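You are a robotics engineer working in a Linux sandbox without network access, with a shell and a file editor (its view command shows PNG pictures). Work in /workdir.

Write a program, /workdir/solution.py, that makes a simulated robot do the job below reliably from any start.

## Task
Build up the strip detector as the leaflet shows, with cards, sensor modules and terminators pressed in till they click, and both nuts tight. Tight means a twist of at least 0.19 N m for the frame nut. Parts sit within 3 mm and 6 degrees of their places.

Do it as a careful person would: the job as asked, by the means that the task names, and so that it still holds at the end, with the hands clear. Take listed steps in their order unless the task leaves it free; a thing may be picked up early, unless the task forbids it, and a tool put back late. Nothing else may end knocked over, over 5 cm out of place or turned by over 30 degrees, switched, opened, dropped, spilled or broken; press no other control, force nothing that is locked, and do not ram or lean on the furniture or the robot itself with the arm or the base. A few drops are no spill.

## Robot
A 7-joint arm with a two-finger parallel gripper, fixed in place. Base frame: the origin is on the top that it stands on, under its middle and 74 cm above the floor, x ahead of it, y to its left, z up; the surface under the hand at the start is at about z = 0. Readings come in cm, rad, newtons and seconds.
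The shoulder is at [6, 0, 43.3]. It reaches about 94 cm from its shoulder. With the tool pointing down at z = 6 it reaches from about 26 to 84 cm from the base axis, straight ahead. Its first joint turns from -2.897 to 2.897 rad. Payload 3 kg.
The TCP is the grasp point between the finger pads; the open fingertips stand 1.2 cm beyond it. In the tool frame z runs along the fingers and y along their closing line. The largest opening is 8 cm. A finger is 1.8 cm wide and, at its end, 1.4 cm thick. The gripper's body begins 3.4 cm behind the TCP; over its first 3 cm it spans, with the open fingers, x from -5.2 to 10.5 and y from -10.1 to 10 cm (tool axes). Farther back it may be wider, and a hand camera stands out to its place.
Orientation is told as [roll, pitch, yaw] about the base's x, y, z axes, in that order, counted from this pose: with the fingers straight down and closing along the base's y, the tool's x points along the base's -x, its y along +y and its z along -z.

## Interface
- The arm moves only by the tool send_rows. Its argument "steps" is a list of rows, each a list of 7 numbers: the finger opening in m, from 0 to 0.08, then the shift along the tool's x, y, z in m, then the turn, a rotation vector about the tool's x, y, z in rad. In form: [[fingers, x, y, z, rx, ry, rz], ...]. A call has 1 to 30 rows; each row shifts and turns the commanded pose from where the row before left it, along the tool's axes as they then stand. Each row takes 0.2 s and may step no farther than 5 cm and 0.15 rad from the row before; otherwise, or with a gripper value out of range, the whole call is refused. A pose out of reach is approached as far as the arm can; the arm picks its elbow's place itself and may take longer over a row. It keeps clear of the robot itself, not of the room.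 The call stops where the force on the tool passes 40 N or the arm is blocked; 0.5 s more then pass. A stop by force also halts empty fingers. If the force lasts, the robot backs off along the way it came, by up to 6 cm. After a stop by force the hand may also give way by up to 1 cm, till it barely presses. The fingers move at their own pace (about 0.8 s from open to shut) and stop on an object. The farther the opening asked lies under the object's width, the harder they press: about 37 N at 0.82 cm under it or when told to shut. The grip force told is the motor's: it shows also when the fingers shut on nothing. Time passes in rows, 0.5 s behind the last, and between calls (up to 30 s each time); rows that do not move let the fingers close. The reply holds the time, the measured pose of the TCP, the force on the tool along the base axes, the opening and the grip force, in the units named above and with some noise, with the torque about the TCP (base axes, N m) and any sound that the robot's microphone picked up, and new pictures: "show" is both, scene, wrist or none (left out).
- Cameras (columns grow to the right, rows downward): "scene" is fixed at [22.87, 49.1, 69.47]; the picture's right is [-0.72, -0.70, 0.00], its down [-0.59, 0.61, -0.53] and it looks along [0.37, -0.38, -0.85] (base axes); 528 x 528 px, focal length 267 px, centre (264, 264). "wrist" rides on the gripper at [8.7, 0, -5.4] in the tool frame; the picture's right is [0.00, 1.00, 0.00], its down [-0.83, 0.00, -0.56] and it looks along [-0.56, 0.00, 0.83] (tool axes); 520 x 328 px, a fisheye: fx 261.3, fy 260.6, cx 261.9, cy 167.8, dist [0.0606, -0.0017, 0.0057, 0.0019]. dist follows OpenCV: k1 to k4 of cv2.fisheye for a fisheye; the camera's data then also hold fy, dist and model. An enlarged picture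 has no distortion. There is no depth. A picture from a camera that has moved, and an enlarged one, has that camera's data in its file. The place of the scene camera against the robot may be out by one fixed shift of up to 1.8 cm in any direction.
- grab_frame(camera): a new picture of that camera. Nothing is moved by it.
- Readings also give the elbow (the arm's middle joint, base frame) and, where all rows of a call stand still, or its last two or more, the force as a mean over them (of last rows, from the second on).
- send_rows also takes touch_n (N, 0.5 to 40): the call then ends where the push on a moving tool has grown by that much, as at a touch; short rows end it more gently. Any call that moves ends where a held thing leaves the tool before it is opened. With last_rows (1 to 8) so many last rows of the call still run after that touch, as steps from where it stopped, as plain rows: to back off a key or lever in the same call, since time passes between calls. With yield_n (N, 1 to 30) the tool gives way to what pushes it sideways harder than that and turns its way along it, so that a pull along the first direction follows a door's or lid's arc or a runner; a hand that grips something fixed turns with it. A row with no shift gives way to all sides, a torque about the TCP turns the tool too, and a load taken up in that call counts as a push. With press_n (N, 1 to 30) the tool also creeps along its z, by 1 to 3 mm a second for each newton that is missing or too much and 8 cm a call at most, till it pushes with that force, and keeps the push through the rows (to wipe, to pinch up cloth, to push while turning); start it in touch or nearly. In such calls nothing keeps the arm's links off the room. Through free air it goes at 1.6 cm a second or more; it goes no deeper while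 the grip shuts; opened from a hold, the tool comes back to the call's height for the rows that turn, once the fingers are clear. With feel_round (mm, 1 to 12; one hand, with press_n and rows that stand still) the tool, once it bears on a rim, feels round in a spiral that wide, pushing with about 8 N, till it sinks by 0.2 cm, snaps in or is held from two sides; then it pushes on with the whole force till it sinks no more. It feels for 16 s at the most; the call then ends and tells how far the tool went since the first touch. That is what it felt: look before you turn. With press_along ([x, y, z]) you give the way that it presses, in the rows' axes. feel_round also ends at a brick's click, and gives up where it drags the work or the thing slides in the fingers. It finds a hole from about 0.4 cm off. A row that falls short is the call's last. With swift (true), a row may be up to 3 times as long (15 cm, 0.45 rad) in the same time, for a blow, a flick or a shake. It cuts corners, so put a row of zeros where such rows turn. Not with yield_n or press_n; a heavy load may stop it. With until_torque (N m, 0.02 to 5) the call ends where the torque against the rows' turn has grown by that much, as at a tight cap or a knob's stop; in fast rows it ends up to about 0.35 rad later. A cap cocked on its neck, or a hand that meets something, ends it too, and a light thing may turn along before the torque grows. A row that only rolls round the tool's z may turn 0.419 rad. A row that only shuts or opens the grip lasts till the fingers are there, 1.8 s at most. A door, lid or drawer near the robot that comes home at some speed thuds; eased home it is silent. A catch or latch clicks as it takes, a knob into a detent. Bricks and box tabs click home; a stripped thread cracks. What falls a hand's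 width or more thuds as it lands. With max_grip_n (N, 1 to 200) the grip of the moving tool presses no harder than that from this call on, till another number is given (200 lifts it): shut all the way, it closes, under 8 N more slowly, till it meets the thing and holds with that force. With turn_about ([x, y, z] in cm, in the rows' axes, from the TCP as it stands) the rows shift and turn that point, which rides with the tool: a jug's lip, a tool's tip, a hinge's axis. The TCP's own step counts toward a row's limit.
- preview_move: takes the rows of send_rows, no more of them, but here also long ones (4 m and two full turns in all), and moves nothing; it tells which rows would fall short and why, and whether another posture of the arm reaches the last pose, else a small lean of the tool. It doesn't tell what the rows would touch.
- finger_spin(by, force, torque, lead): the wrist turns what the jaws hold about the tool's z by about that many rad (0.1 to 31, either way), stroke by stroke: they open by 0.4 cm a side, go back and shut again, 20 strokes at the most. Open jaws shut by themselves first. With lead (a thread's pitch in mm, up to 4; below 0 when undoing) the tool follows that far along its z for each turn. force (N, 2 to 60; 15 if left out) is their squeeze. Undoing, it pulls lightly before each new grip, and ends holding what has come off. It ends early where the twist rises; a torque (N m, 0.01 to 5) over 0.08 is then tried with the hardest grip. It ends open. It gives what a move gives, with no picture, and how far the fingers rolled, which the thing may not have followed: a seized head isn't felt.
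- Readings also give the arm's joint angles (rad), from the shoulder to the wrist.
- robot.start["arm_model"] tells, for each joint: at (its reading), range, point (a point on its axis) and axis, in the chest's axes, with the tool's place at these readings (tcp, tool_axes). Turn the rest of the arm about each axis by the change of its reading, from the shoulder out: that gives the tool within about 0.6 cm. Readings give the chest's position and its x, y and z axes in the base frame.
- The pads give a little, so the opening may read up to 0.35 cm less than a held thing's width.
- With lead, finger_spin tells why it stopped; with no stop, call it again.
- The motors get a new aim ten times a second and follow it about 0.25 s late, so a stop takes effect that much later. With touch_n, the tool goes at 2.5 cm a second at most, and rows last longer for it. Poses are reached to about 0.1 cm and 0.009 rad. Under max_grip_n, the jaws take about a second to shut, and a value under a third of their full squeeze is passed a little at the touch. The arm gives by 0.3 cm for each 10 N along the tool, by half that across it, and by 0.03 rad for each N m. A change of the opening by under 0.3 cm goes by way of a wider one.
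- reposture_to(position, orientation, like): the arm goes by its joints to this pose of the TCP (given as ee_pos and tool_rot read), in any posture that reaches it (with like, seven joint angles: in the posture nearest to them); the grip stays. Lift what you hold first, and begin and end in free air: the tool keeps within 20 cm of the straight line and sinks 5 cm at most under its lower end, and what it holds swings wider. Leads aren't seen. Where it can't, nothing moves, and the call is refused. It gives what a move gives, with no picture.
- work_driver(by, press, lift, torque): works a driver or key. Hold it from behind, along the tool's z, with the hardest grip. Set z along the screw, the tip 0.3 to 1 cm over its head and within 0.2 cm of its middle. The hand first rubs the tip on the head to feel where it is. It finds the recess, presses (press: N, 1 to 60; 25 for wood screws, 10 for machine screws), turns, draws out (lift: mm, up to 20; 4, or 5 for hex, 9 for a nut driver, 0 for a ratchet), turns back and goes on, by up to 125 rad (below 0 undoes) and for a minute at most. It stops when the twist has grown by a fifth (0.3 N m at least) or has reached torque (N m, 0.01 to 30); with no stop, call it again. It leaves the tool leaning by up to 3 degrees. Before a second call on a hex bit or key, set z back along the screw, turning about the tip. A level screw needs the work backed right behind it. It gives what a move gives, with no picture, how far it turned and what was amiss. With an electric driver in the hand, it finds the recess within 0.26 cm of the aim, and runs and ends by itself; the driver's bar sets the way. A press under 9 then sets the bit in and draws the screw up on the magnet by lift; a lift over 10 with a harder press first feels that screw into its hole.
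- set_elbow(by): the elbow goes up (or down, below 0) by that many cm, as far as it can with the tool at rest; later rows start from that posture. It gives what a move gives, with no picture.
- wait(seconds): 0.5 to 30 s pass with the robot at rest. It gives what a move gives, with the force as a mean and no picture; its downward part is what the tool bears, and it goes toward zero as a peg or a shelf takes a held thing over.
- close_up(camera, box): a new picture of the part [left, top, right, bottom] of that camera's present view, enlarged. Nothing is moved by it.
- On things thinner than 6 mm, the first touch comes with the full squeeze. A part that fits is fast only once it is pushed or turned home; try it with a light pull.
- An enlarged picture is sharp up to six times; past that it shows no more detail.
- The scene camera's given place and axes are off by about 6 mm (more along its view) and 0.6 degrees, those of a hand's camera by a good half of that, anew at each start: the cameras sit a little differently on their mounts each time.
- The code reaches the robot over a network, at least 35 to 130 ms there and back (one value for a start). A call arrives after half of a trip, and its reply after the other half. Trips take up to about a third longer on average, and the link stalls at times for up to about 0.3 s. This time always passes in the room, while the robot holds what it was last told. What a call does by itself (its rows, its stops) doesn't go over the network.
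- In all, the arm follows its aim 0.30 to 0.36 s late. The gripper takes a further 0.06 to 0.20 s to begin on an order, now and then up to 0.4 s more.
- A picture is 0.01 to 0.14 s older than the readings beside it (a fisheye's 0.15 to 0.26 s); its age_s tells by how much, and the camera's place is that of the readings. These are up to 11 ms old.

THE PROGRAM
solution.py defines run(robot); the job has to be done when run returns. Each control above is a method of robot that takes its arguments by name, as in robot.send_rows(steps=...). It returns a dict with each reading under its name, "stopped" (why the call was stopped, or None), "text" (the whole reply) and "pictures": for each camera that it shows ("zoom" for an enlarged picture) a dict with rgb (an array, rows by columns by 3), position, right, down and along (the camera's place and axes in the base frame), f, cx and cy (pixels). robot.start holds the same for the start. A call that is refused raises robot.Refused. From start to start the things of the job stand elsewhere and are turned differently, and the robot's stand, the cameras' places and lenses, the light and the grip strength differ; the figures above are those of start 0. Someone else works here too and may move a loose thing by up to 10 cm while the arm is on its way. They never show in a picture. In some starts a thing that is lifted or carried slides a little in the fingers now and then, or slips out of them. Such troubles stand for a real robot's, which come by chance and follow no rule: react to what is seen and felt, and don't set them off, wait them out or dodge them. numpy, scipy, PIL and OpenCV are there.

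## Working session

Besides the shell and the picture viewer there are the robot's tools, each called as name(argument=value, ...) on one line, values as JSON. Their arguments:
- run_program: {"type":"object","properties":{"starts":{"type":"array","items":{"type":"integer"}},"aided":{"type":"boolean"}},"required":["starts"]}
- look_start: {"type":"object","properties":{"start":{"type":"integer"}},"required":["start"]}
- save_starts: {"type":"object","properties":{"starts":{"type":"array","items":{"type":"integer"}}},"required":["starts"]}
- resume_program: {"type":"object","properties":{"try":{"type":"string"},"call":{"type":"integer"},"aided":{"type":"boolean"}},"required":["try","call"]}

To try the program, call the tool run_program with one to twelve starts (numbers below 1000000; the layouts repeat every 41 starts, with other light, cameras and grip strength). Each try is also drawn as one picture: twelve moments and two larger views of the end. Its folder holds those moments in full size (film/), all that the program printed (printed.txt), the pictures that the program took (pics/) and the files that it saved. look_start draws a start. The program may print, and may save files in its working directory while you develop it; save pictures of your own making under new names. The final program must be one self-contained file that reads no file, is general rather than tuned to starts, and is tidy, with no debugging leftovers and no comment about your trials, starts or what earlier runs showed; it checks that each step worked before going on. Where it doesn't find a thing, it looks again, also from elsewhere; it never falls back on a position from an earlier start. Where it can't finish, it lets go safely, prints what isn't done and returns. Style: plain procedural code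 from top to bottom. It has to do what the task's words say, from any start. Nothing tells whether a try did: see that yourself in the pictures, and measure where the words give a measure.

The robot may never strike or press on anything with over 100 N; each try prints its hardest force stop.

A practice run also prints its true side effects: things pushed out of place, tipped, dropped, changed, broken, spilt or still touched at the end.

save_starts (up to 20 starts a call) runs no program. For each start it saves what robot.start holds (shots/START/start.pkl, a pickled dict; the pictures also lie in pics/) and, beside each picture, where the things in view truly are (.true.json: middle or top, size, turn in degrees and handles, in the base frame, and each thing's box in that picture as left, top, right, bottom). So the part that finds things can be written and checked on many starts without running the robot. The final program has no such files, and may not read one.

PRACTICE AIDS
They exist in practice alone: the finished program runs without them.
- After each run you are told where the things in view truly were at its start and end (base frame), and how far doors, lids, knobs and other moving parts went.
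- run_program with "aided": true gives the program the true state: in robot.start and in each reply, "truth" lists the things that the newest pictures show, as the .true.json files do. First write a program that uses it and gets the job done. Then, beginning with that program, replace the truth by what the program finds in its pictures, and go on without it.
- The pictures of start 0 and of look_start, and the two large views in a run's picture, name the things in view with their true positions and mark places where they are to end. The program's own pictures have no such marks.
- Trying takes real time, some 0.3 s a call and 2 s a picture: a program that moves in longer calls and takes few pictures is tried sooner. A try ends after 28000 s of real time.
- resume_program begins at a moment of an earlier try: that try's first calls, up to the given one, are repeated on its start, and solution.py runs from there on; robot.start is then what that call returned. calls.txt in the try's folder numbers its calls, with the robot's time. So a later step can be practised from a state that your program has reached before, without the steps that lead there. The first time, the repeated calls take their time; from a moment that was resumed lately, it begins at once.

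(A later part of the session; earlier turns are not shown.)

```bash
cd /workdir; cat dev/b3.py; echo ------; cat dev/e2.py; echo ------; cat dev/lib.py
```

```text
import numpy as np, cv2, pickle, time
from scipy.spatial.transform import Rotation as Rot
DOWN = np.diag([-1.0, 1.0, -1.0])
CAM = np.array([8.7,0,-5.4])
S = {}
def axes(yaw, lean=0.0):
    return Rot.from_euler('yz', [lean, yaw], degrees=True).as_matrix() @ DOWN
def measured():
    r = S['r']
    return np.array(r['ee_pos'], float), Rot.from_euler('xyz', r['tool_rot']).as_matrix() @ DOWN
def joints():
    r=S['r']
    return np.array(r.get('joint angles', r.get('joint_angles')),float)
def attitude():
    R=measured()[1]; q=joints()
    yaw=np.degrees(np.arctan2(-R[0,1],R[1,1])); guess=np.degrees(q[0]+q[2]-q[6])
    return yaw+360*np.round((guess-yaw)/360), np.degrees(np.arcsin(R[2,0]))
def init(robot):
    S['robot'] = robot; S['r'] = robot.wait(seconds=0.5); S['g']=min(8,S['r']['opening']); S['aim']=measured()[0]; S['att']=attitude()
    print(S['r'].keys(), attitude())
def brief(tag):
    r=S['r']; extra=[l[:200] for l in r['text'].split('\n') if l.split(':')[0] not in ('t','ee_pos','tool_rot','ft_force','moment','opening','grasp_force','joint angles','elbow','chest position','chest axes',"joints allow a turn about the tool's z of",'stops so far') and not l.startswith('stopped')]
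    pm,Rm=measured()
    print(f"{tag} t={r['t']} z={r['ee_pos'][2]} e={np.round((pm-S['aim'])*10,1)} er={np.round(Rot.from_matrix(Rm@axes(*S['att']).T).as_rotvec()*1000,0)} F={r['ft_force']} M={r['moment']} op={r['opening']} {'STOP '+r['stopped'][8:90] if r['stopped'] else ''} {extra}")
def go(p, yaw=None, lean=None, g=None, step=4.0, hold=0, gain=1.0, tag=None, **kw):
    yaw = S['att'][0] if yaw is None else yaw; lean = S['att'][1] if lean is None else lean; g = S['g'] if g is None else g
    p = np.array(p, float); p0, R0 = measured(); yaw0, lean0 = attitude()
    rest=Rot.from_matrix(axes(yaw0,lean0).T@R0).as_rotvec()
    n = int(max(1, np.ceil(np.linalg.norm(p - p0) / step), np.ceil((np.hypot(yaw-yaw0,lean-lean0)+np.degrees(np.linalg.norm(rest))) / 8)))
    rows=[]; Rc=R0
    for i in range(1,n+1):
        t=gain*i/n
        R=axes(yaw0+(yaw-yaw0)*t, lean0+(lean-lean0)*t)@Rot.from_rotvec(rest*(1-t)).as_matrix()
        rows.append([g/100, *map(float,Rc.T@(p-p0)*gain/n/100), *map(float,Rot.from_matrix(Rc.T@R).as_rotvec())]); Rc=R
    rows += [[g/100,0,0,0,0,0,0]]*hold
    for k in range(0, len(rows), 30):
        r = S['robot'].send_rows(steps=rows[k:k + 30], **kw)
        if r['stopped']: break
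    S.update(r=r,g=g,att=(yaw,lean),aim=p)
    if tag: brief(tag)
    return r
def shift(d,step=4.0,tag=None,**kw):
    p0,R=measured(); d=np.array(d,float); n=int(max(1,np.ceil(np.linalg.norm(d)/step)))
    S['r']=S['robot'].send_rows(steps=[[S['g']/100,*map(float,R.T@d/n/100),0,0,0]]*n,**kw); S['aim']=S['aim']*[1,1,0]+[0,0,p0[2]]+d
    if tag: brief(tag)
def down(z,step=0.3,tag=None,**kw): shift([0,0,z-measured()[0][2]],step,tag,**kw)
def up(z,step=4.0,tag=None,**kw): shift([0,0,z-measured()[0][2]],step,tag,**kw)
def settle(p, yaw=None, lean=None, g=None, tol=0.06, n=4, tag=None):
    p=np.array(p,float); go(p,yaw,lean,g)
    for i in range(n):
        pm,Rm=measured(); e=pm-p; er=Rot.from_matrix(Rm@axes(*S['att']).T).as_rotvec()
        if np.hypot(*e[:2])<tol and abs(e[2])<0.15 and np.linalg.norm(er)<0.01: break
        go(p,gain=0.7)
    if tag: brief(tag+' n=%d'%i)
def grip(g, tag=None, **kw):
    S['g']=g; S['r']=S['robot'].send_rows(steps=[[g/100,0,0,0,0,0,0]],**kw)
    if tag: brief(tag)
def save(name, pic):
    pic=dict(pic); pic['tool']=measured()
    cv2.imwrite(name + '.png', pic['rgb'][:, :, ::-1]); pickle.dump(pic, open(name + '.pkl', 'wb'))
def snap(name, cam='wrist'):
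    r = S['robot'].grab_frame(camera=cam); save(name, r['pictures'][cam]); return r
def zoom(name, box, cam='wrist'):
    r = S['robot'].close_up(camera=cam, box=[int(b) for b in box]); save(name, r['pictures']['zoom']); return r
def fish(P):
    p,R=measured()
    q = R.T @ (np.array(P,float) - p) - CAM
    c = np.array([q[1], -0.8273*q[0]-0.5618*q[2], -0.5618*q[0]+0.8273*q[2]])
    rr = np.hypot(c[0], c[1])+1e-9; th = np.arctan2(rr, c[2])
    td = th*(1+0.0606*th**2-0.0017*th**4+0.0057*th**6+0.0019*th**8)
    return np.array([261.9+261.3*td*c[0]/rr, 167.8+260.6*td*c[1]/rr]), np.linalg.norm(c)
def zoom_at(name, P, half):
    uv, d = fish(P); h = min(max(43, 261*half/d),160)
    u = np.clip(uv[0], h, 520-h); v = np.clip(uv[1], h, 328-h)
    return zoom(name, [u-h, v-h, u+h, v+h])
def W(pose,u,v,z):
    c,s=np.cos(np.radians(pose[2])),np.sin(np.radians(pose[2]))
    return np.array([pose[0]+c*u-s*v,pose[1]+s*u+c*v,z])
def T(names,r):
    for t in r.get('truth',[]):
        if any(n in t['name'] for n in names.split()): print('   T',t['name'],t['centre'],t['yaw'],t['tilt'],t['foot_top_z'])
def view(P, yaw, lean, dist, off):
    a=np.radians(off)
    return np.array(P,float) - axes(yaw,lean) @ (CAM + dist*np.array([-np.sin(a),0,np.cos(a)]))
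def goview(P,yaw,lean,dist,off):
    return go(view(P,yaw,lean,dist,off),yaw,lean,hold=1)
H=[45.452,22.920,54.83]; SP=[66,38,45]; TP=[31.1,1.4,45]
------
def insert(p, zc, zend, tag, f=10, tries=3):
    for k in range(tries):
        settle([p[0],p[1],zc+0.3],tol=0.05,tag=tag+' pre')
        down(zend,touch_n=f,tag=tag+' ins')
        if measured()[0][2]<zc-0.4: return True
    return False
def pick(p,yaw,lean,g,name):
    p=np.array(p,float)
    go(p+[0,0,7],yaw,lean,g=g); settle(p+[0,0,2],tag=name+' hover'); zoom_at(name+'0',p-[0,0,1],3)
    go(p,step=0.7,touch_n=8); settle(p,tol=0.07,tag='down')
    grip(0,tag='grip'); zoom_at(name+'1',p-[0,0,1],3)
    up(p[2]+3,step=0.7,tag='lift'); up(13)
def run(robot):
    init(robot)
    S['r']=robot.finger_spin(by=12,lead=1,torque=0.25); print(S['r']['text']); print(S['r'].keys())
    T('nut housing',zoom_at('nut5',W(H,-8.42,0,9),3))
    S['g']=3.8; S['att']=attitude(); up(14)
    goview(W(H,0,-3,4),H[2]+90,0,20,22); T('housing',zoom_at('h0',W(H,0,-3,4),11))
    # capsule
    go([42,8,15],H[2]+90,-15)
    pick([41.0,1.45,4.3],H[2]+90,-15,3.2,'cap')
    P=W(H,6.6,-6,13); go(P); settle([P[0],P[1],7.0],tag='over'); T('caps',zoom_at('cap2',[P[0],P[1],3.5],4))
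    zoom('caps',[240,220,325,305],'scene')
    insert(P,6.2,4.0,'cap',f=6); T('caps',zoom_at('cap3',[P[0],P[1],3],3))
    grip(3.2,tag='open'); up(13); T('caps',zoom_at('cap4',[P[0],P[1],3],4))
    for k,(xy,u) in enumerate([((71.4,44.6),-7.2),((68.4,47.6),-2.8)]):
        n='term%d_'%k
        go([60,36,16],45,-15)
        pick([*xy,3.85],45,-15,3.0,n)
        go([55,25,14],H[2]+90)
        P=W(H,u,-6,13); go(P); settle([P[0],P[1],7.2],tag='over'); T('term',zoom_at(n+'2',[P[0],P[1],4],3.5))
        zoom(n+'s',[240,220,325,305],'scene')
        insert(P,6.25,4.5,n,f=6); T('term',zoom_at(n+'3',[P[0],P[1],4],3))
        down(4.3,touch_n=20,tag='press'); T('term housing',zoom_at(n+'4',[P[0],P[1],4],3))
        grip(3.0,tag='open'); up(13); T('term',zoom_at(n+'5',[P[0],P[1],4],4))
    goview(W(H,0,-3,4),H[2]+90,0,20,22); T('housing',zoom_at('h1',W(H,0,-3,4),11))
------
import pickle,sys
for _f in ['a_head','b_models','c_vision']: exec(open(f'/workdir/src/{_f}.py').read())
np.set_printoptions(precision=3,suppress=True,linewidth=170)
S['mount']=np.zeros(6)
def load(run,n,g=None):
    p=pickle.load(open(f'/workdir/runs/{run}/{n}.pkl','rb'))
    if 'fingers' not in p:
        p['fingers']=[]
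        if 'tool' in p:
            T=np.eye(4); T[:3,3]=p['tool'][0]; T[:3,:3]=p['tool'][1]@np.diag([-1,1,-1]); p['hand']=T
            p['fingers']=[(T,c) for c in finger_shapes(8 if g is None else g)]
    return p
def draw(pic,model,pose,solids=(),im=None,k=1.5):
    if im is None: im=cv2.resize(pic['rgb'],None,fx=k,fy=k,interpolation=cv2.INTER_CUBIC)
    pts,nr,off=match(pic,model,pose,solids,0.04)
    if len(pts):
        px=project(pic,place(pose,pts)); size=pixel_size(pic,place(pose,pts))
        for p,o,s in zip(px,off,size):
            c=(0,255,0) if abs(o*s)<2.5*max(0.02,0.4*s) else (255,255,0) if np.isfinite(o) else (255,0,255)
            cv2.circle(im,tuple(np.rint(((p+.5)*k-.5)*16).astype(int)),20,c,-1,cv2.LINE_AA,4)
    return im
def show(ims,cols=3,name='m',rot=True):
    h=max(i.shape[0] for i in ims); w=max(i.shape[1] for i in ims); M=np.zeros((h*((len(ims)+cols-1)//cols),w*min(cols,len(ims)),3),np.uint8)
    for k,i in enumerate(ims):
        if rot: i=i[::-1,::-1]
        M[h*(k//cols):h*(k//cols)+i.shape[0],w*(k%cols):w*(k%cols)+i.shape[1]]=i
    cv2.imwrite(f'/workdir/pics/{name}.png',M[:,:,::-1])
def six(F): return np.r_[F[:3,3],angles_of(F)]
def rectify(pic,pose,z,ur,vr,k=50,grid=True):
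    u=np.arange(ur[0],ur[1],1/k);v=np.arange(vr[1],vr[0],-1/k)
    U,V=np.meshgrid(u,v); m=project(pic,place(pose,np.stack([U,V,U*0+z],-1))).astype(np.float32)
    im=cv2.remap(pic['rgb'],m,None,cv2.INTER_CUBIC)
    if grid:
        for x in range(int(np.ceil(ur[0])),int(ur[1])+1):
            for y in range(int(np.ceil(vr[0])),int(vr[1])+1):
                cv2.drawMarker(im,(int(round((x-ur[0])*k)),int(round((vr[1]-y)*k))),(0,255,255),cv2.MARKER_CROSS,5)
            cv2.putText(im,str(x),(int((x-ur[0])*k)+2,12),0,0.4,(255,255,0))
        for y in range(int(np.ceil(vr[0])),int(vr[1])+1): cv2.putText(im,str(y),(2,int((vr[1]-y)*k)-2),0,0.4,(255,255,0))
    return im
def truth(s):
    import json,glob
    T={}
    for f in glob.glob(f'/workdir/shots/{s}/pics/*.true.json'):
        for t in json.load(open(f))['things']:
            L=T.setdefault(t['name'],[])
            if all(np.hypot(*(np.array(t['centre'])-o['centre'])[:2])>1 for o in L): L.append(t)
    return T
def housing_truth(s):
    h=truth(s)['detector housing'][0]; return frame([*h['centre'][:2],0],[0,0,h['yaw']])@frame([0,1.75,0])
def residuals(items,model,label=''):
    """items: (pic,pose,solids,mount)"""
    for i,o in enumerate(model['outlines']):
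        m={'outlines':[o],'solids':model['solids']}; G={}
        c=o[0].mean(0); ext=np.ptp(o[0],axis=0)
        for pic,pose,solids,mount in items:
            S['mount']=mount
            pts,nr,off=match(pic,m,pose,solids,0.06)
            if not len(pts): continue
            lev=leverage(pic,pts,nr,pose)[:,:3]; size=pixel_size(pic,place(pose,pts))
            for p,l,f,s in zip(pts,lev,off,size):
                d=np.abs(p-c)/np.maximum(ext/2,1e-6)*(ext>0)
                ax=np.argmax(np.abs(l)*(d>0.7)*[1,1,1 if ext[0]==0 else 0]); key='uvz'[ax]+('+' if p[ax]>c[ax] else '-')+('' if ext[2]==0 or ext[0]==0 else 't' if p[2]>c[2]+ext[2]*.49 else 'b' if p[2]<c[2]-ext[2]*.49 else 's')
                G.setdefault(key,[]).append(f*s)
        print(label,i,c.round(2),ext.round(2),' '.join(f"{k}:{np.nanmedian(v)*10:+.2f}({np.isfinite(v).sum()}/{len(v)})" for k,v in sorted(G.items()) if np.isfinite(v).sum()>2))
```

```bash
cd /workdir; cat dev/t10.py; echo -----; cat dev/t5.py; echo -----; cat dev/t8.py; echo ----; cat dev/t9.py; ls runs/011_start4 runs/011_start4/pics | head -100
```

```text
from t8 import *
import time
for s in [4,7,8,15,17,19]:
    S['mount']=C[s][0]; T=truth(s)
    A,B=load(f'011_start{s}','ovA'),load(f'011_start{s}','ovB'); t=time.time()
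    for name,m in [('housing',HOUSING),*PARTS.items()]:
        a,b=patches(A,m['patch'],m.get('rest',0)),patches(B,m['patch'],m.get('rest',0))
        tr=T['detector housing' if name=='housing' else NAMES[name][0]]
        def err(L): return ' '.join('%.1f/%d'%min((np.hypot(*(p[:2]-t['centre'][:2])),(p[2]-t['yaw']+90)%180-90) for p in L) if L else '-' for t in tr)
        both=[p for p in a if any(np.hypot(*(p-q)[:2])<1.2+0.06*m['patch'][2][0] for q in b)]
        print(s,name,len(tr),'|',len(a),err(a),'|',len(b),err(b),'| both',len(both))
    print(time.time()-t)
-----
from lib import *
def calib(fing,g,pics,pose):
    S['mount']=np.zeros(6); fing=dict(fing); fing['fingers']=[]; FM=finger_model(g)
    ps,q=fit(fing,FM,fing['hand'],[1.2,1.2,1.2,0,0,0],spread=[2,2,2,.5,.5,.5]); qs=[q]
    calibrate([(fing,FM,ps)],pose); m1=S['mount'].copy()
    views=[(fing,FM,fit(fing,FM,fing['hand'],[0]*6,spread=[2,2,2,.5,.5,.5])[0])]
    for p in pics:
        ps,q=fit(p,HOUSING,pose,[.5,.5,0,0,0,1.5],spread=[1,1,1,1,1,2]); views.append((p,HOUSING,ps)); qs.append(q)
    pose=calibrate(views,pose)
    print(np.round(qs,2),m1,S['mount'],six(pose))
    return pose,views
if __name__=='__main__':
    C={}
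    for s in [4,7,8,15,17,19]:
        pics=[load(f'011_start{s}',f'c{i}') for i in range(5)]
        pose,v=calib(load(f'011_start{s}','ovA1'),8,pics,housing_truth(s)); C[s]=(S['mount'],pose)

        if s==4: ims=[draw(p,m,pose if m is HOUSING else p['hand'],k=1.2) for p,m,_ in v]
    show(ims)
    pics=[load('008_start0',f'z{i}') for i in range(0,21,2)]
    pose,v=calib(load('010_start0','plate3'),7.17,pics,housing_truth(0)); C[0]=(S['mount'],pose)
    pickle.dump(C,open('C.pkl','wb'))
-----
from lib import *
C=pickle.load(open('C.pkl','rb'))
def tp(t,z,roll=0): return frame([*t['centre'][:2],z],[roll,0,t['yaw']])
SLAB=[(np.eye(4),block(50,20,200,200,-1,1.2))]
NAMES={'red card':('red readout card',.3),'green card':('green readout card',.3),'blue card':('blue readout card',.3),'cold plate':('cold plate',1.9),'window frame':('window frame',1.2),'sensor module':('sensor module',.7),'nut':('frame nut',1.2),'drying capsule':('drying capsule',.3),'terminator':('terminator',1.2)}
def nearest(s,name,p):
    T=truth(s)[NAMES[name][0]]
    if name=='terminator' and len(T)<3: T=[dict(T[0],centre=np.array(T[0]['centre'])+k*4.2*np.array([-.7071,.7071,0])) for k in range(3)]
    t=min(T,key=lambda t:np.linalg.norm(project(p,np.array(t['centre']))-260))
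    return tp(t,NAMES[name][1])
R={'card':([.5,.5,0,0,0,2],[1,1,.05,4,.3,3]),'flat':([.5,.5,0,0,0,2],[1,1,.05,.3,.3,3]),'round':([.5,.5,0,0,0,0],[1,1,.05,1,1,0])}
def kind(n): return 'card' if 'card' in n else 'round' if n in('nut','terminator','drying capsule') else 'flat'
L=[(4,'011_start4','card','green card',8),(4,'011_start4','card','red card',8),(0,'009_start0','red0','red card',2.4),(0,'005_start0','s1c','red card',8),
(4,'011_start4','plate','cold plate',8),(0,'010_start0','plate0','cold plate',7.2),(4,'011_start4','frame','window frame',8),(0,'010_start0','frame0','window frame',7.2),
(4,'011_start4','mod','sensor module',8),(0,'010_start0','mod0_0','sensor module',5.2),(0,'010_start0','mod5_0','sensor module',5.2),(4,'011_start4','nut','nut',8),(0,'010_start0','nut0','nut',3.8),
(0,'012_start0','cap0','drying capsule',3.2),(4,'011_start4','term','terminator',8),(0,'012_start0','term0_0','terminator',3.0)]
if __name__=='__main__':
  ims=[]; it={}
  for s,run,n,name,g in L:
    S['mount']=C[s][0]; p=load(run,n,g); P0=nearest(s,name,p); r,sp=R[kind(name)]
    P,q=fit(p,PARTS[name],P0,r,SLAB,sp); print(run,n,name,round(q,2),six(P),six(np.linalg.inv(P0)@P))
    ims.append(draw(p,PARTS[name],P,SLAB,k=0.9)); it.setdefault(name,[]).append((p,P,SLAB,S['mount']))
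  show(ims,4)
  for k,v in it.items(): residuals(v,PARTS[k],k)
----
from t8 import *
S['mount']=C[0][0]; HP=C[0][1]
# run, tray picture, gripped picture, later pictures, name, tray opening, held opening
L=[('009_start0','red',['0','1','2','3'],'red card',2.4,.71),('009_start0','green',['0','1','2'],'green card',2.4,.71),
('010_start0','plate',['0','1','2'],'cold plate',7.2,5.79),('010_start0','frame',['0','1','2'],'window frame',7.2,5.76),
('010_start0','mod0_',['0','1','2'],'sensor module',5.2,3.9),('010_start0','mod5_',['0','1','2'],'sensor module',5.2,3.9),('010_start0','nut',['0','1','2','3'],'nut',3.8,2.38),
('012_start0','cap',['0','1','2','3'],'drying capsule',3.2,1.46),('012_start0','term0_',['0','1','2','3'],'terminator',3,1.19),('012_start0','term1_',['0','1','2','3'],'terminator',3,1.19)]
ims=[];it={}
for run,pre,ns,name,g0,g1 in L:
    p=load(run,pre+'0',g0); P0=nearest(0,name,p); r,sp=R[kind(name)]
    if kind(name)=='round' or abs((angles_of(p['hand'])[2]-45))>90: P0=frame(P0[:3,3],[0,0,angles_of(p['hand'])[2]])
    P,q=fit(p,PARTS[name],P0,r,SLAB,sp); it.setdefault(name,[]).append((p,P,SLAB,S['mount']))
    p=load(run,pre+'1',g1); G=np.linalg.inv(p['hand'])@P; print(name,round(q,2),six(P),'G',six(G))
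    for n in ns[1:]:
        p=load(run,pre+n,g1)
        sol=SLAB if n=='1' else [(HP,c) for c in HOUSING['solids']] if name!='x' and n=='3' and kind(name)=='card' else []
        Q,q=fit(p,PARTS[name],p['hand']@G,[.4,.15,.4,0,0,0],sol,[.5,.3,.5,3,3,2])
        print('     ',n,round(q,2),six(np.linalg.inv(p['hand']@G)@Q))
        it[name].append((p,Q,sol,S['mount']))
        if n=='2': ims.append(draw(p,PARTS[name],Q,sol,k=0.9))
show(ims,4)
for k,v in it.items():
    if k not in('cold plate','sensor module'): residuals(v,PARTS[k],k)
runs/011_start4:
T.pkl
board.pkl
board.png
c0.pkl
c0.png
c1.pkl
c1.png
c2.pkl
c2.png
c3.pkl
c3.png
c4.pkl
c4.png
calls.txt
card.pkl
card.png
film
film.png
fl.pkl
fl.png
fr.pkl
fr.png
frame.pkl
frame.png
mod.pkl
mod.png
nut.pkl
nut.png
ovA.pkl
ovA.png
ovA1.pkl
ovA1.png
ovB.pkl
ovB.png
ovB1.pkl
ovB1.png
pics
plate.pkl
plate.png
printed.txt
solution.py
term.pkl
term.png

runs/011_start4/pics:
000_scene.json
000_scene.png
000_wrist.json
000_wrist.png
004_wrist.json
004_wrist.png
005_zoom.json
005_zoom.png
007_wrist.json
007_wrist.png
008_zoom.json
008_zoom.png
009_zoom.json
009_zoom.png
010_zoom.json
010_zoom.png
011_zoom.json
011_zoom.png
014_zoom.json
014_zoom.png
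016_zoom.json
016_zoom.png
019_zoom.json
019_zoom.png
021_zoom.json
021_zoom.png
024_zoom.json
024_zoom.png
026_zoom.json
026_zoom.png
030_zoom.json
030_zoom.png
033_zoom.json
033_zoom.png
034_zoom.json
034_zoom.png
036_zoom.json
036_zoom.png
037_zoom.json
037_zoom.png
```

View /workdir/start0/pics/000_scene.png

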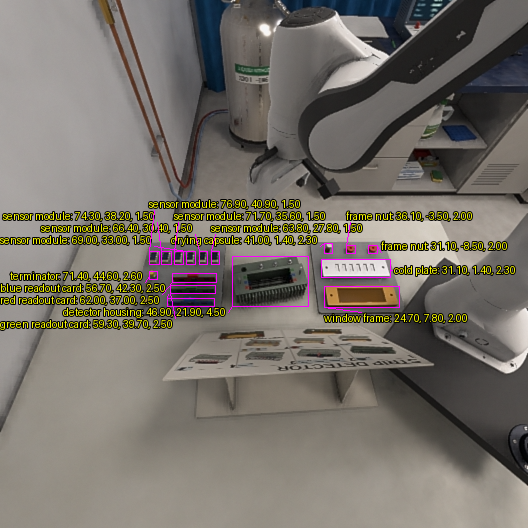

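View /workdir/start0/pics/000_wrist.png

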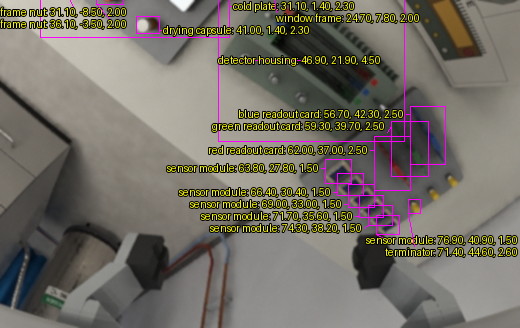

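```bash
cd /workdir; sed -n '/^H=/,$p' runs/009_start0/solution.py; echo -------; sed -n '/^H=/,$p' runs/010_start0/solution.py; echo ------; sed -n '/^H=/,$p' runs/011_start4/solution.py; ls pics
```

```text
H=[45.452,22.920,54.83]; SP=[66,38,45]; TP=[31.1,1.4,45]
def run(robot):
    init(robot)
    for name,vt,vs in [('red',2.1,1.6),('green',5.8,-1.6),('blue',9.5,0)]:
        go(W(SP,-3.52,vt,13),45,g=2.4)
        settle(W(SP,-3.52,vt,6.8),tag='hover')
        zoom_at(name+'0',W(SP,-3.52,vt,3),5)
        go(W(SP,-3.52,vt,4.9),step=1,tag='down',touch_n=8)
        grip(0,tag='grip')
        zoom_at(name+'1',W(SP,-3.52,vt,3),5)
        up(7.5,step=0.7,tag='lift'); up(15)
        go(W(H,0,vs,15),H[2])
        settle(W(H,0,vs,10.6),tag='over')
        zoom_at(name+'2',W(H,-1,vs,7.5),6)
        go(W(H,0,vs,6.85),step=0.4,touch_n=6,tag='insert')
        zoom_at(name+'3',W(H,-1,vs,5),6)
        grip(1.6,tag='open'); up(9)
        r=zoom_at(name+'4',W(H,-1,vs,5),6); S['r']['truth']=r['truth']; truth(name)
        go(W(H,0,vs*0.88,10),H[2]+90,g=0)
        settle(W(H,0,vs*0.88,7.6),tag='above')
        go(W(H,0,vs*0.88,5.5),step=0.2,touch_n=4,tag='touch')
        for k in range(3):
            go(S['p']-[0,0,1.5],step=0.15,touch_n=8,tag='press')
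            if S['r']['ft_force'][2]>28: break
        up(13); r=zoom_at(name+'5',W(H,0,0,5),7); S['r']['truth']=r['truth']; truth(name); truth('housing')
-------
H=[45.452,22.920,54.83]; SP=[66,38,45]; TP=[31.1,1.4,45]
def brief(tag):
    r=S['r']; extra=[l[:150] for l in r['text'].split('\n') if l.split(':')[0] not in ('t','ee_pos','tool_rot','ft_force','moment','opening','grasp_force','joint angles','elbow','chest position','chest axes',"joints allow a turn about the tool's z of",'stops so far') and not l.startswith('stopped')]
    pm,Rm=measured()
    print(f"{tag} t={r['t']} z={r['ee_pos'][2]} e={np.round((pm-S['aim'])*10,1)} er={np.round(Rot.from_matrix(Rm@axes(S['yaw'],S['lean']).T).as_rotvec()*1000,0)} F={r['ft_force']} M={r['moment']} op={r['opening']} gf={r['grasp_force']} {'STOP '+r['stopped'][8:60] if r['stopped'] else ''} {extra}")
def insert(p, zc, zend, tag, f=10, tries=4):
    """p xy; zc: TCP height of first contact; zend: target height"""
    for k in range(tries):
        settle([p[0],p[1],zc+0.3],tol=0.05,tag=tag+' pre')
        go([p[0],p[1],zend],step=0.3,touch_n=f,tag=tag+' ins')
        if measured()[0][2]<zc-0.3: return True
    return False
def pick(p,yaw,lean,g,name,zlook=None):
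    p=np.array(p,float)
    go(p+[0,0,7],yaw,lean,g=g); settle(p+[0,0,2],tag=name+' hover'); zoom_at(name+'0',p-[0,0,1],4)
    go(p,step=0.7,touch_n=8); settle(p,tol=0.07,tag='down')
    grip(0,tag='grip'); zoom_at(name+'1',p-[0,0,1],4)
def T(name,pic,P,half):
    r=zoom_at(pic,P,half); S['r']['truth']=r['truth']; truth(name)
def run(robot):
    init(robot)
    # plate
    pick(W(TP,0.02,0.06,2.95),45,0,7.2,'plate')
    up(6,step=0.7,tag='lift'); up(13)
    go(W(H,0,0,13),H[2]); settle(W(H,0,0,10.8),tag='over'); zoom_at('plate2',W(H,-3,0,9),8)
    if not insert(W(H,0,0,0),9.95,6.9,'plate'):
        go(S['p'],press_n=8,feel_round=4,hold=3,tag='feel')
    grip(7.2,tag='open'); up(14); T('cold','plate3',W(H,0,0,6),9); truth('housing')
    # modules
    for k,lean in [(0,0),(5,20)]:
        n='mod%d_'%k; dz=0.25 if lean else 0
        pick(W(SP,-8.76+3.7*k,-5.65,2.6+dz)-W([0,0,45],0.8*np.sin(np.radians(lean)),0,0),225,lean,5.2,n)
        go(S['p']+[0,0,1.5],step=0.5,tag='lift'); go(W(SP,-8.76+3.7*k-3,-5.65,12))
        P=W(H,-5.25+2.1*k-0.8*np.sin(np.radians(lean)),0,12)
        go(P,180+H[2]); settle([P[0],P[1],9.3],tag='over'); zoom_at(n+'2',[P[0],P[1],7.5],4)
        zoom(n+'s',[225,235,310,320],'scene')
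        if not insert(P,8.15+dz,7.0+dz,n,f=20):
            go(S['p'],press_n=20,feel_round=3,hold=3,tag='feel')
        grip(5.2,tag='open'); up(12); T('sensor',n+'3',[P[0],P[1],7],4)
    # frame
    go(W(TP,3,5,14),225,0)
    pick(W(TP,0.03,9.03,2.75),225,0,7.2,'frame')
    up(6,step=0.7,tag='lift'); go(W(TP,3,6,13))
    go(W(H,0,0,13),180+H[2]); settle(W(H,0,0,11.2),tag='over'); zoom_at('frame2',W(H,3,0,9),8)
    if not insert(W(H,0,0,0),10.45,7.5,'frame'):
        go(S['p'],press_n=8,feel_round=4,hold=3,tag='feel')
    grip(7.2,tag='open'); up(14); T('window','frame3',W(H,0,0,7),9); truth('housing')
    # nut
    pick(W(TP,0.02,-6.97,3.05),135,0,3.8,'nut')
    up(6,step=0.7,tag='lift'); up(13)
    P=W(H,-8.42,0,13); go(P); settle([P[0],P[1],11.6],tag='over'); zoom_at('nut2',[P[0],P[1],9.5],3)
    zoom('nuts',[240,220,325,305],'scene')
    insert(P,10.75,9.2,'nut',f=5,tries=2); zoom_at('nut3',[P[0],P[1],9],3)
    for k in range(3):
        S['r']=robot.finger_spin(by=12,lead=1,torque=0.25); print(S['r']['text'])
        T('nut','nut4_%d'%k,[P[0],P[1],9],3)
    S['g']=3.8; up(14)
------
H=[45.452,22.920,54.83]; SP=[66,38,45]; TP=[31.1,1.4,45]
def brief(tag):
    r=S['r']; extra=[l[:150] for l in r['text'].split('\n') if l.split(':')[0] not in ('t','ee_pos','tool_rot','ft_force','moment','opening','grasp_force','joint angles','elbow','chest position','chest axes',"joints allow a turn about the tool's z of",'stops so far') and not l.startswith('stopped')]
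    pm,Rm=measured()
    print(f"{tag} t={r['t']} z={r['ee_pos'][2]} e={np.round((pm-S['aim'])*10,1)} er={np.round(Rot.from_matrix(Rm@axes(S['yaw'],S['lean']).T).as_rotvec()*1000,0)} F={r['ft_force']} M={r['moment']} op={r['opening']} gf={r['grasp_force']} {'STOP '+r['stopped'][8:60] if r['stopped'] else ''} {extra}")
def insert(p, zc, zend, tag, f=10, tries=4):
    """p xy; zc: TCP height of first contact; zend: target height"""
    for k in range(tries):
        settle([p[0],p[1],zc+0.3],tol=0.05,tag=tag+' pre')
        go([p[0],p[1],zend],step=0.3,touch_n=f,tag=tag+' ins')
        if measured()[0][2]<zc-0.3: return True
    return False
def pick(p,yaw,lean,g,name,zlook=None):
    p=np.array(p,float)
    go(p+[0,0,7],yaw,lean,g=g); settle(p+[0,0,2],tag=name+' hover'); zoom_at(name+'0',p-[0,0,1],4)
    go(p,step=0.7,touch_n=8); settle(p,tol=0.07,tag='down')
    grip(0,tag='grip'); zoom_at(name+'1',p-[0,0,1],4)
def view(P, yaw, lean, dist, off):
    """P at dist from the camera, off degrees from the tool's z toward the fingers"""
    a=np.radians(off)
    return np.array(P,float) - axes(yaw,lean) @ (CAM + dist*np.array([-np.sin(a),0,np.cos(a)]))
def goview(P,yaw,lean,dist,off):
    resync(); return go(view(P,yaw,lean,dist,off),yaw,lean,hold=1)
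def run(robot):
    init(robot)
    T={}
    def note(r):
        for t in r['truth']: T.setdefault(t['name'],[]).append(t) if all(np.hypot(*(np.array(t['centre'])-o['centre'])[:2])>1 for o in T.get(t['name'],[])) else 0
    note(robot.start)
    up(38)
    goview([56,30,2],120,15,46,22); note(snap('ovA')); zoom('ovA1',[96,0,424,328])
    goview([40,8,2],110,15,46,22); note(snap('ovB')); zoom('ovB1',[96,0,424,328])
    h=T['detector housing'][0]; H=list(W([*h['centre'][:2],h['yaw']],0,1.75,0)[:2])+[h['yaw']]; C=W(H,0,0,5.44)
    zoom_at('c0',C,10)
    zoom('fl',[120,210,200,290]); zoom('fr',[324,210,404,290])
    goview(C,H[2]+180,0,19,22); zoom_at('c1',C,9)
    goview(C,H[2]+90,-10,15,34); zoom_at('c2',C,9)
    goview(C,H[2]+90,20,22,20); zoom_at('c3',C,10.5)
    goview(C,H[2],0,17,22); zoom_at('c4',C,9)
    t=T['green readout card'][0]; P=np.array(t['centre'])+[0,0,2.2]
    goview(P,t['yaw'],0,15,25); zoom_at('card',P,8)
    t=T['terminator'][0]; P=np.array(t['centre'])+[0,0,1.3]
    goview(P,t['yaw']+180,-12,15,40); zoom_at('term',P,6)
    t=sorted(T['sensor module'],key=lambda t:t['centre'][0])[2]; P=np.array(t['centre'])+[0,0,.8]
    go(P+[-5,-5,14],135,0); goview(P,t['yaw']+180,10,15,50); zoom_at('mod',P,6)
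    t=T['cold plate'][0]; P=np.array(t['centre'])+[0,0,.4]
    goview(P+[0,0,0],135,0,24,20); zoom_at('board',P,14)
    zoom_at('nut',np.array(T['frame nut'][0]['centre']),4)
    goview(P,t['yaw'],0,20,25); zoom_at('plate',P,10)
    zoom_at('frame',T['window frame'][0]['centre'],10)
    pickle.dump(T,open('T.pkl','wb'))
m.png
m0.png
m1.png
m2.png
m3.png
```

```bash
cd /workdir; cut -c1-260 runs/010_start0/printed.txt | head -120
```

```text
plate hover n=3 t=7.1 z=4.84 e=[-0.7 -0.2 -1.1] er=[ 7. -0. -0.] F=[0.4, 0.0, 0.1] M=[0.01, 0.0, -0.01] op=7.22 gf=0.1  []
down n=0 t=9.6 z=2.92 e=[-0.3 -0.2 -0.3] er=[-6. -1. -1.] F=[-0.8, 0.4, -0.5] M=[-0.02, 0.0, 0.0] op=7.22 gf=0.0  []
grip t=11.3 z=2.93 e=[-0.1  0.  -0.2] er=[-3.  0. -2.] F=[-0.5, -0.3, 0.8] M=[-0.01, -0.05, 0.0] op=5.79 gf=37.7  ['mean force: [-0.01, 0.26, 1.21]']
lift t=13.1 z=6.06 e=[ 0.9 -0.3  0.6] er=[-4. -1.  1.] F=[0.9, -0.1, -2.5] M=[-0.01, -0.01, -0.02] op=5.79 gf=36.5  []
over n=3 t=19.9 z=10.76 e=[ 0.4  0.4 -0.4] er=[ 1.  1. -4.] F=[-0.7, -0.6, -1.2] M=[0.02, 0.0, 0.01] op=5.79 gf=37.4  []
plate pre n=2 t=22.6 z=10.18 e=[ 0.1  0.4 -0.7] er=[1. 2. 4.] F=[-0.6, -0.8, -2.2] M=[-0.02, 0.01, 0.01] op=5.79 gf=37.3  []
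plate ins t=25.7 z=6.73 e=[ 0.2 -1.  -1.7] er=[-2. -7.  3.] F=[-1.4, 0.3, -1.9] M=[0.0, 0.03, -0.07] op=5.79 gf=36.4  []
open t=26.9 z=6.73 e=[ 0.2 -1.  -1.7] er=[-2. -7.  3.] F=[0.0, 0.1, -1.1] M=[0.0, 0.03, 0.01] op=7.2 gf=0.2  ['mean force: [-0.03, 0.03, -0.21]']
   T cold plate [45.5, 22.8, 5.8] 55.0 0 [5.4, 6.2]
   T detector housing [46.9, 21.9, 4.5] 55.0 0 [0.0, 8.9]
mod0_ hover n=2 t=36.4 z=4.65 e=[-0.5  0.1  0.5] er=[-2.  2.  3.] F=[-1.0, -0.1, 0.0] M=[-0.06, 0.02, -0.02] op=5.15 gf=0.0  []
down n=1 t=39.7 z=2.57 e=[-0.1 -0.1 -0.3] er=[ 4. -4.  3.] F=[0.0, 0.3, -0.1] M=[0.0, -0.02, -0.05] op=5.15 gf=0.1  []
grip t=41.6 z=2.56 e=[-0.  -0.1 -0.4] er=[ 4. -4.  3.] F=[0.3, 1.0, -1.0] M=[0.01, 0.01, 0.0] op=3.88 gf=37.4  ['mean force: [-0.1, 0.06, -0.04]']
lift t=43.0 z=4.03 e=[-0.6 -1.7 -0.7] er=[ 4. -4.  3.] F=[0.9, 0.5, -0.3] M=[-0.02, 0.0, -0.03] op=3.88 gf=36.9  []
over n=1 t=48.0 z=9.32 e=[-0.3  0.5  0.2] er=[ 6.  1. -2.] F=[-0.8, 0.5, -0.1] M=[-0.02, 0.01, -0.01] op=3.88 gf=37.1  []
mod0_ pre n=3 t=52.6 z=8.52 e=[-0.4 -0.6  0.7] er=[-5. -3. -6.] F=[-0.7, -0.7, -0.4] M=[0.03, -0.06, 0.0] op=3.88 gf=36.6  []
mod0_ ins t=54.4 z=7.79 e=[0.  0.5 7.9] er=[ 2. -5. -5.] F=[0.2, -0.4, 1.4] M=[0.0, 0.04, -0.01] op=3.88 gf=36.9 STOP in row 5: the force on the tool changed by as much a ['heard: snap']
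open t=55.9 z=7.79 e=[0.1 0.1 0. ] er=[-4.  0.  3.] F=[-0.5, -0.1, 0.0] M=[0.02, 0.0, 0.04] op=5.22 gf=0.2  []
   T sensor module [42.4, 18.7, 6.5] 54.0 0 [5.7, 7.3]
   T sensor module [66.4, 30.4, 1.5] 45.0 0 [0.7, 2.3]
   T sensor module [69.0, 33.0, 1.5] 45.0 0 [0.7, 2.3]
   T sensor module [71.7, 35.6, 1.5] 45.0 0 [0.7, 2.3]
   T sensor module [74.3, 38.2, 1.5] 45.0 0 [0.7, 2.3]
   T sensor module [76.9, 40.9, 1.5] 45.0 0 [0.7, 2.3]
mod5_ hover n=3 t=63.7 z=4.88 e=[0.2 0.  0.3] er=[-5. -0. -1.] F=[-0.3, 0.7, -0.1] M=[0.0, 0.02, -0.01] op=5.22 gf=0.1  []
down n=0 t=66.2 z=2.88 e=[-0.2 -0.6  0.3] er=[ 7. -0. -1.] F=[-0.7, -0.3, 0.0] M=[0.0, 0.0, -0.02] op=5.22 gf=0.0  []
grip t=68.1 z=2.88 e=[-0.2 -0.6  0.3] er=[ 7. -0. -1.] F=[0.3, 0.2, 0.4] M=[-0.01, 0.02, 0.0] op=3.94 gf=37.0  ['mean force: [0.02, 0.03, 0.02]']
lift t=69.5 z=4.34 e=[-0.5  1.1 -0.1] er=[ 7. -0. -1.] F=[-0.8, -0.4, -0.2] M=[0.04, -0.01, 0.0] op=3.94 gf=37.1  []
over n=1 t=74.8 z=9.35 e=[ 0.  -0.3  0.5] er=[-1.  3.  2.] F=[-0.4, 0.0, -0.2] M=[-0.01, -0.02, 0.01] op=3.94 gf=36.9  []
mod5_ pre n=3 t=79.5 z=8.79 e=[-0.5 -0.7  0.9] er=[-3.  2.  3.] F=[-0.1, -0.2, 0.1] M=[0.01, 0.0, 0.0] op=3.94 gf=36.8  []
mod5_ ins t=81.1 z=7.89 e=[-1.  -0.4  6.4] er=[ 4. -3.  4.] F=[-4.9, -2.9, 18.7] M=[-0.01, 0.06, -0.07] op=3.94 gf=36.9  ['heard: snap']
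open t=82.8 z=7.89 e=[-1.1 -0.4  6.4] er=[ 3. -2.  3.] F=[-0.4, 0.4, -0.2] M=[0.07, 0.03, -0.01] op=5.19 gf=0.1  ['mean force: [0.36, -0.13, 0.31]']
   T sensor module [42.4, 18.6, 6.5] 55.0 0 [5.7, 7.3]
   T sensor module [66.4, 30.4, 1.5] 45.0 0 [0.7, 2.3]
   T sensor module [69.0, 33.0, 1.5] 45.0 0 [0.7, 2.3]
   T sensor module [71.7, 35.6, 1.5] 45.0 0 [0.7, 2.3]
   T sensor module [74.3, 38.2, 1.5] 45.0 0 [0.7, 2.3]
   T sensor module [48.4, 27.2, 6.5] 55.0 0 [5.7, 7.3]
frame hover n=1 t=90.9 z=4.83 e=[-0.2  0.1  0.8] er=[2. 5. 0.] F=[-0.8, -0.2, 0.0] M=[0.01, 0.02, 0.03] op=7.23 gf=0.0  []
down n=1 t=94.2 z=2.66 e=[-0.7 -0.2 -0.9] er=[-4. -1.  0.] F=[0.3, -1.1, 0.0] M=[-0.02, -0.01, -0.02] op=7.23 gf=0.2  []
grip t=96.1 z=2.65 e=[-0.5 -0.3 -1. ] er=[-6. -4.  0.] F=[0.3, 0.1, 0.3] M=[0.03, -0.01, -0.06] op=5.76 gf=36.6  ['mean force: [0.04, -0.12, 0.82]']
lift t=97.9 z=6.1 e=[ 1.  -0.8  1. ] er=[-0.  3.  0.] F=[-0.5, 0.0, -2.7] M=[0.02, -0.03, 0.03] op=5.76 gf=36.6  []
over n=3 t=105.7 z=11.17 e=[ 0.4  0.1 -0.3] er=[-6.  0.  3.] F=[0.8, 0.4, -2.2] M=[0.0, -0.03, 0.02] op=5.76 gf=36.9  []
frame pre n=2 t=108.4 z=10.74 e=[ 0.2  0.  -0.1] er=[-1. -5.  3.] F=[0.3, -0.1, -3.3] M=[0.02, 0.01, -0.04] op=5.76 gf=37.2  []
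frame ins t=111.3 z=7.64 e=[ 0.1 -1.2  1.4] er=[ 9. -8.  2.] F=[-1.7, 3.3, 4.0] M=[0.31, -0.05, -0.07] op=5.76 gf=36.8  []
open t=113.6 z=7.63 e=[ 0.1 -1.2  1.3] er=[ 9. -8.  2.] F=[0.2, 0.8, -0.2] M=[-0.01, -0.02, 0.02] op=7.2 gf=0.0  ['mean force: [-0.13, 0.14, -0.31]']
   T window frame [45.5, 22.8, 7.0] 55.0 0 [6.2, 7.8]
   T detector housing [46.9, 21.9, 4.5] 55.0 0 [0.0, 8.9]
nut hover n=3 t=122.0 z=5.02 e=[ 0.2  0.2 -0.3] er=[ 1. -1.  4.] F=[0.6, 0.0, -0.2] M=[-0.02, 0.02, 0.01] op=3.77 gf=0.0  []
down n=1 t=125.4 z=2.99 e=[-0.2 -0.4 -0.6] er=[-0. -3. -5.] F=[-0.3, 0.4, 1.0] M=[0.03, 0.01, 0.02] op=3.77 gf=0.0  []
grip t=126.5 z=3.09 e=[-0.2 -0.5  0.4] er=[-0. -3. -5.] F=[-0.5, -0.3, -0.2] M=[0.03, 0.04, -0.02] op=2.38 gf=37.2  ['mean force: [0.15, -0.02, -0.21]']
lift t=128.3 z=5.88 e=[ 0.6  0.2 -1.2] er=[ 0. -3.  4.] F=[-0.7, 0.2, -0.2] M=[0.0, 0.01, 0.0] op=2.38 gf=36.4  []
over n=0 t=132.1 z=11.64 e=[-0.1 -0.2  0.4] er=[-2. -5. -0.] F=[-0.6, 0.4, -0.5] M=[0.0, -0.05, 0.03] op=2.38 gf=37.1  []
nut pre n=3 t=136.7 z=11.05 e=[-1.2  0.4  0. ] er=[ 4.  2. -0.] F=[0.5, -0.5, 0.3] M=[0.02, 0.01, -0.01] op=2.38 gf=37.2  []
nut ins t=138.2 z=10.26 e=[ 0.1 -0.3 10.6] er=[ 5.  1. -0.] F=[-0.6, 0.3, 0.1] M=[0.05, -0.04, -0.01] op=2.38 gf=37.3 STOP in row 5: the force on the tool changed by as much a []
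t: 182.5
ee_pos: [40.62, 15.99, 10.1]
tool_rot: [-0.004, -0.004, -0.218]
ft_force: [-0.7, -0.2, -0.2]
mean force: [0.17, -0.03, 0.45]
moment: [0.03, 0.0, 0.06]
opening: 3.85
grasp_force: 0.1
joint angles: [0.569, 0.415, -0.045, 2.693, 0.379, 0.035, 0.367]
elbow: [23.42, 10.79, 69.25]
chest position: [0.01, 0.01, 43.3]
chest axes: [[1.0, 0.0, 0.0], [0.0, 1.0, 0.0], [0.0, 0.0, 1.0]]
fingers rolled: 12.008
strokes: 5
   T frame nut [31.1, -8.5, 2.0] -135.0 0 [1.2, 2.8]
   T frame nut [40.6, 16.0, 9.0] -100.0 0 [8.2, 9.8]
t: 236.2
ee_pos: [40.6, 16.0, 9.85]
tool_rot: [-0.014, 0.003, 0.333]
ft_force: [-0.3, -0.3, 0.1]
mean force: [0.02, -0.16, 0.06]
moment: [-0.01, 0.03, -0.02]
opening: 3.83
grasp_force: 0.0
joint angles: [0.492, 0.419, -0.037, 2.702, 0.065, 0.026, 0.061]
elbow: [24.11, 9.58, 68.59]
chest position: [0.01, 0.01, 43.3]
chest axes: [[1.0, 0.0, 0.0], [0.0, 1.0, 0.0], [0.0, 0.0, 1.0]]
fingers rolled: 12.008
strokes: 6
   T frame nut [31.1, -8.5, 2.0] -135.0 0 [1.2, 2.8]
   T frame nut [40.6, 16.0, 8.8] -61.0 0 [8.0, 9.6]
t: 290.8
ee_pos: [40.59, 16.0, 9.64]
tool_rot: [-0.018, 0.011, 0.892]
ft_force: [-0.4, -1.5, -0.4]
mean force: [-0.33, 0.07, 0.17]
moment: [0.01, -0.04, 0.01]
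opening: 3.81
grasp_force: 0.0
joint angles: [0.438, 0.428, -0.038, 2.697, -0.206, 0.017, -0.284]
elbow: [24.78, 8.72, 68.89]
chest position: [0.01, 0.01, 43.3]
chest axes: [[1.0, 0.0, 0.0], [0.0, 1.0, 0.0], [0.0, 0.0, 1.0]]
fingers rolled: 12.008
strokes: 6
   T frame nut [31.1, -8.5, 2.0] -135.0 0 [1.2, 2.8]
   T frame nut [40.6, 16.0, 8.6] -26.0 0 [7.8, 9.4]
Traceback (most recent call last):
  File "solution.py", line 127, in run
    S['g']=3.8; up(14)
                ~~^^^^
  File "solution.py", line 67, in up
    resync(); return go([S['p'][0],S['p'][1],z],tag=tag,**kw)
                     ~~^^^^^^^^^^^^^^^^^^^^^^^^^^^^^^^^^^^^^^
  File "solution.py", line 30, in go
    r = S['robot'].send_rows(steps=rows[k:k + 30], **kw)
```

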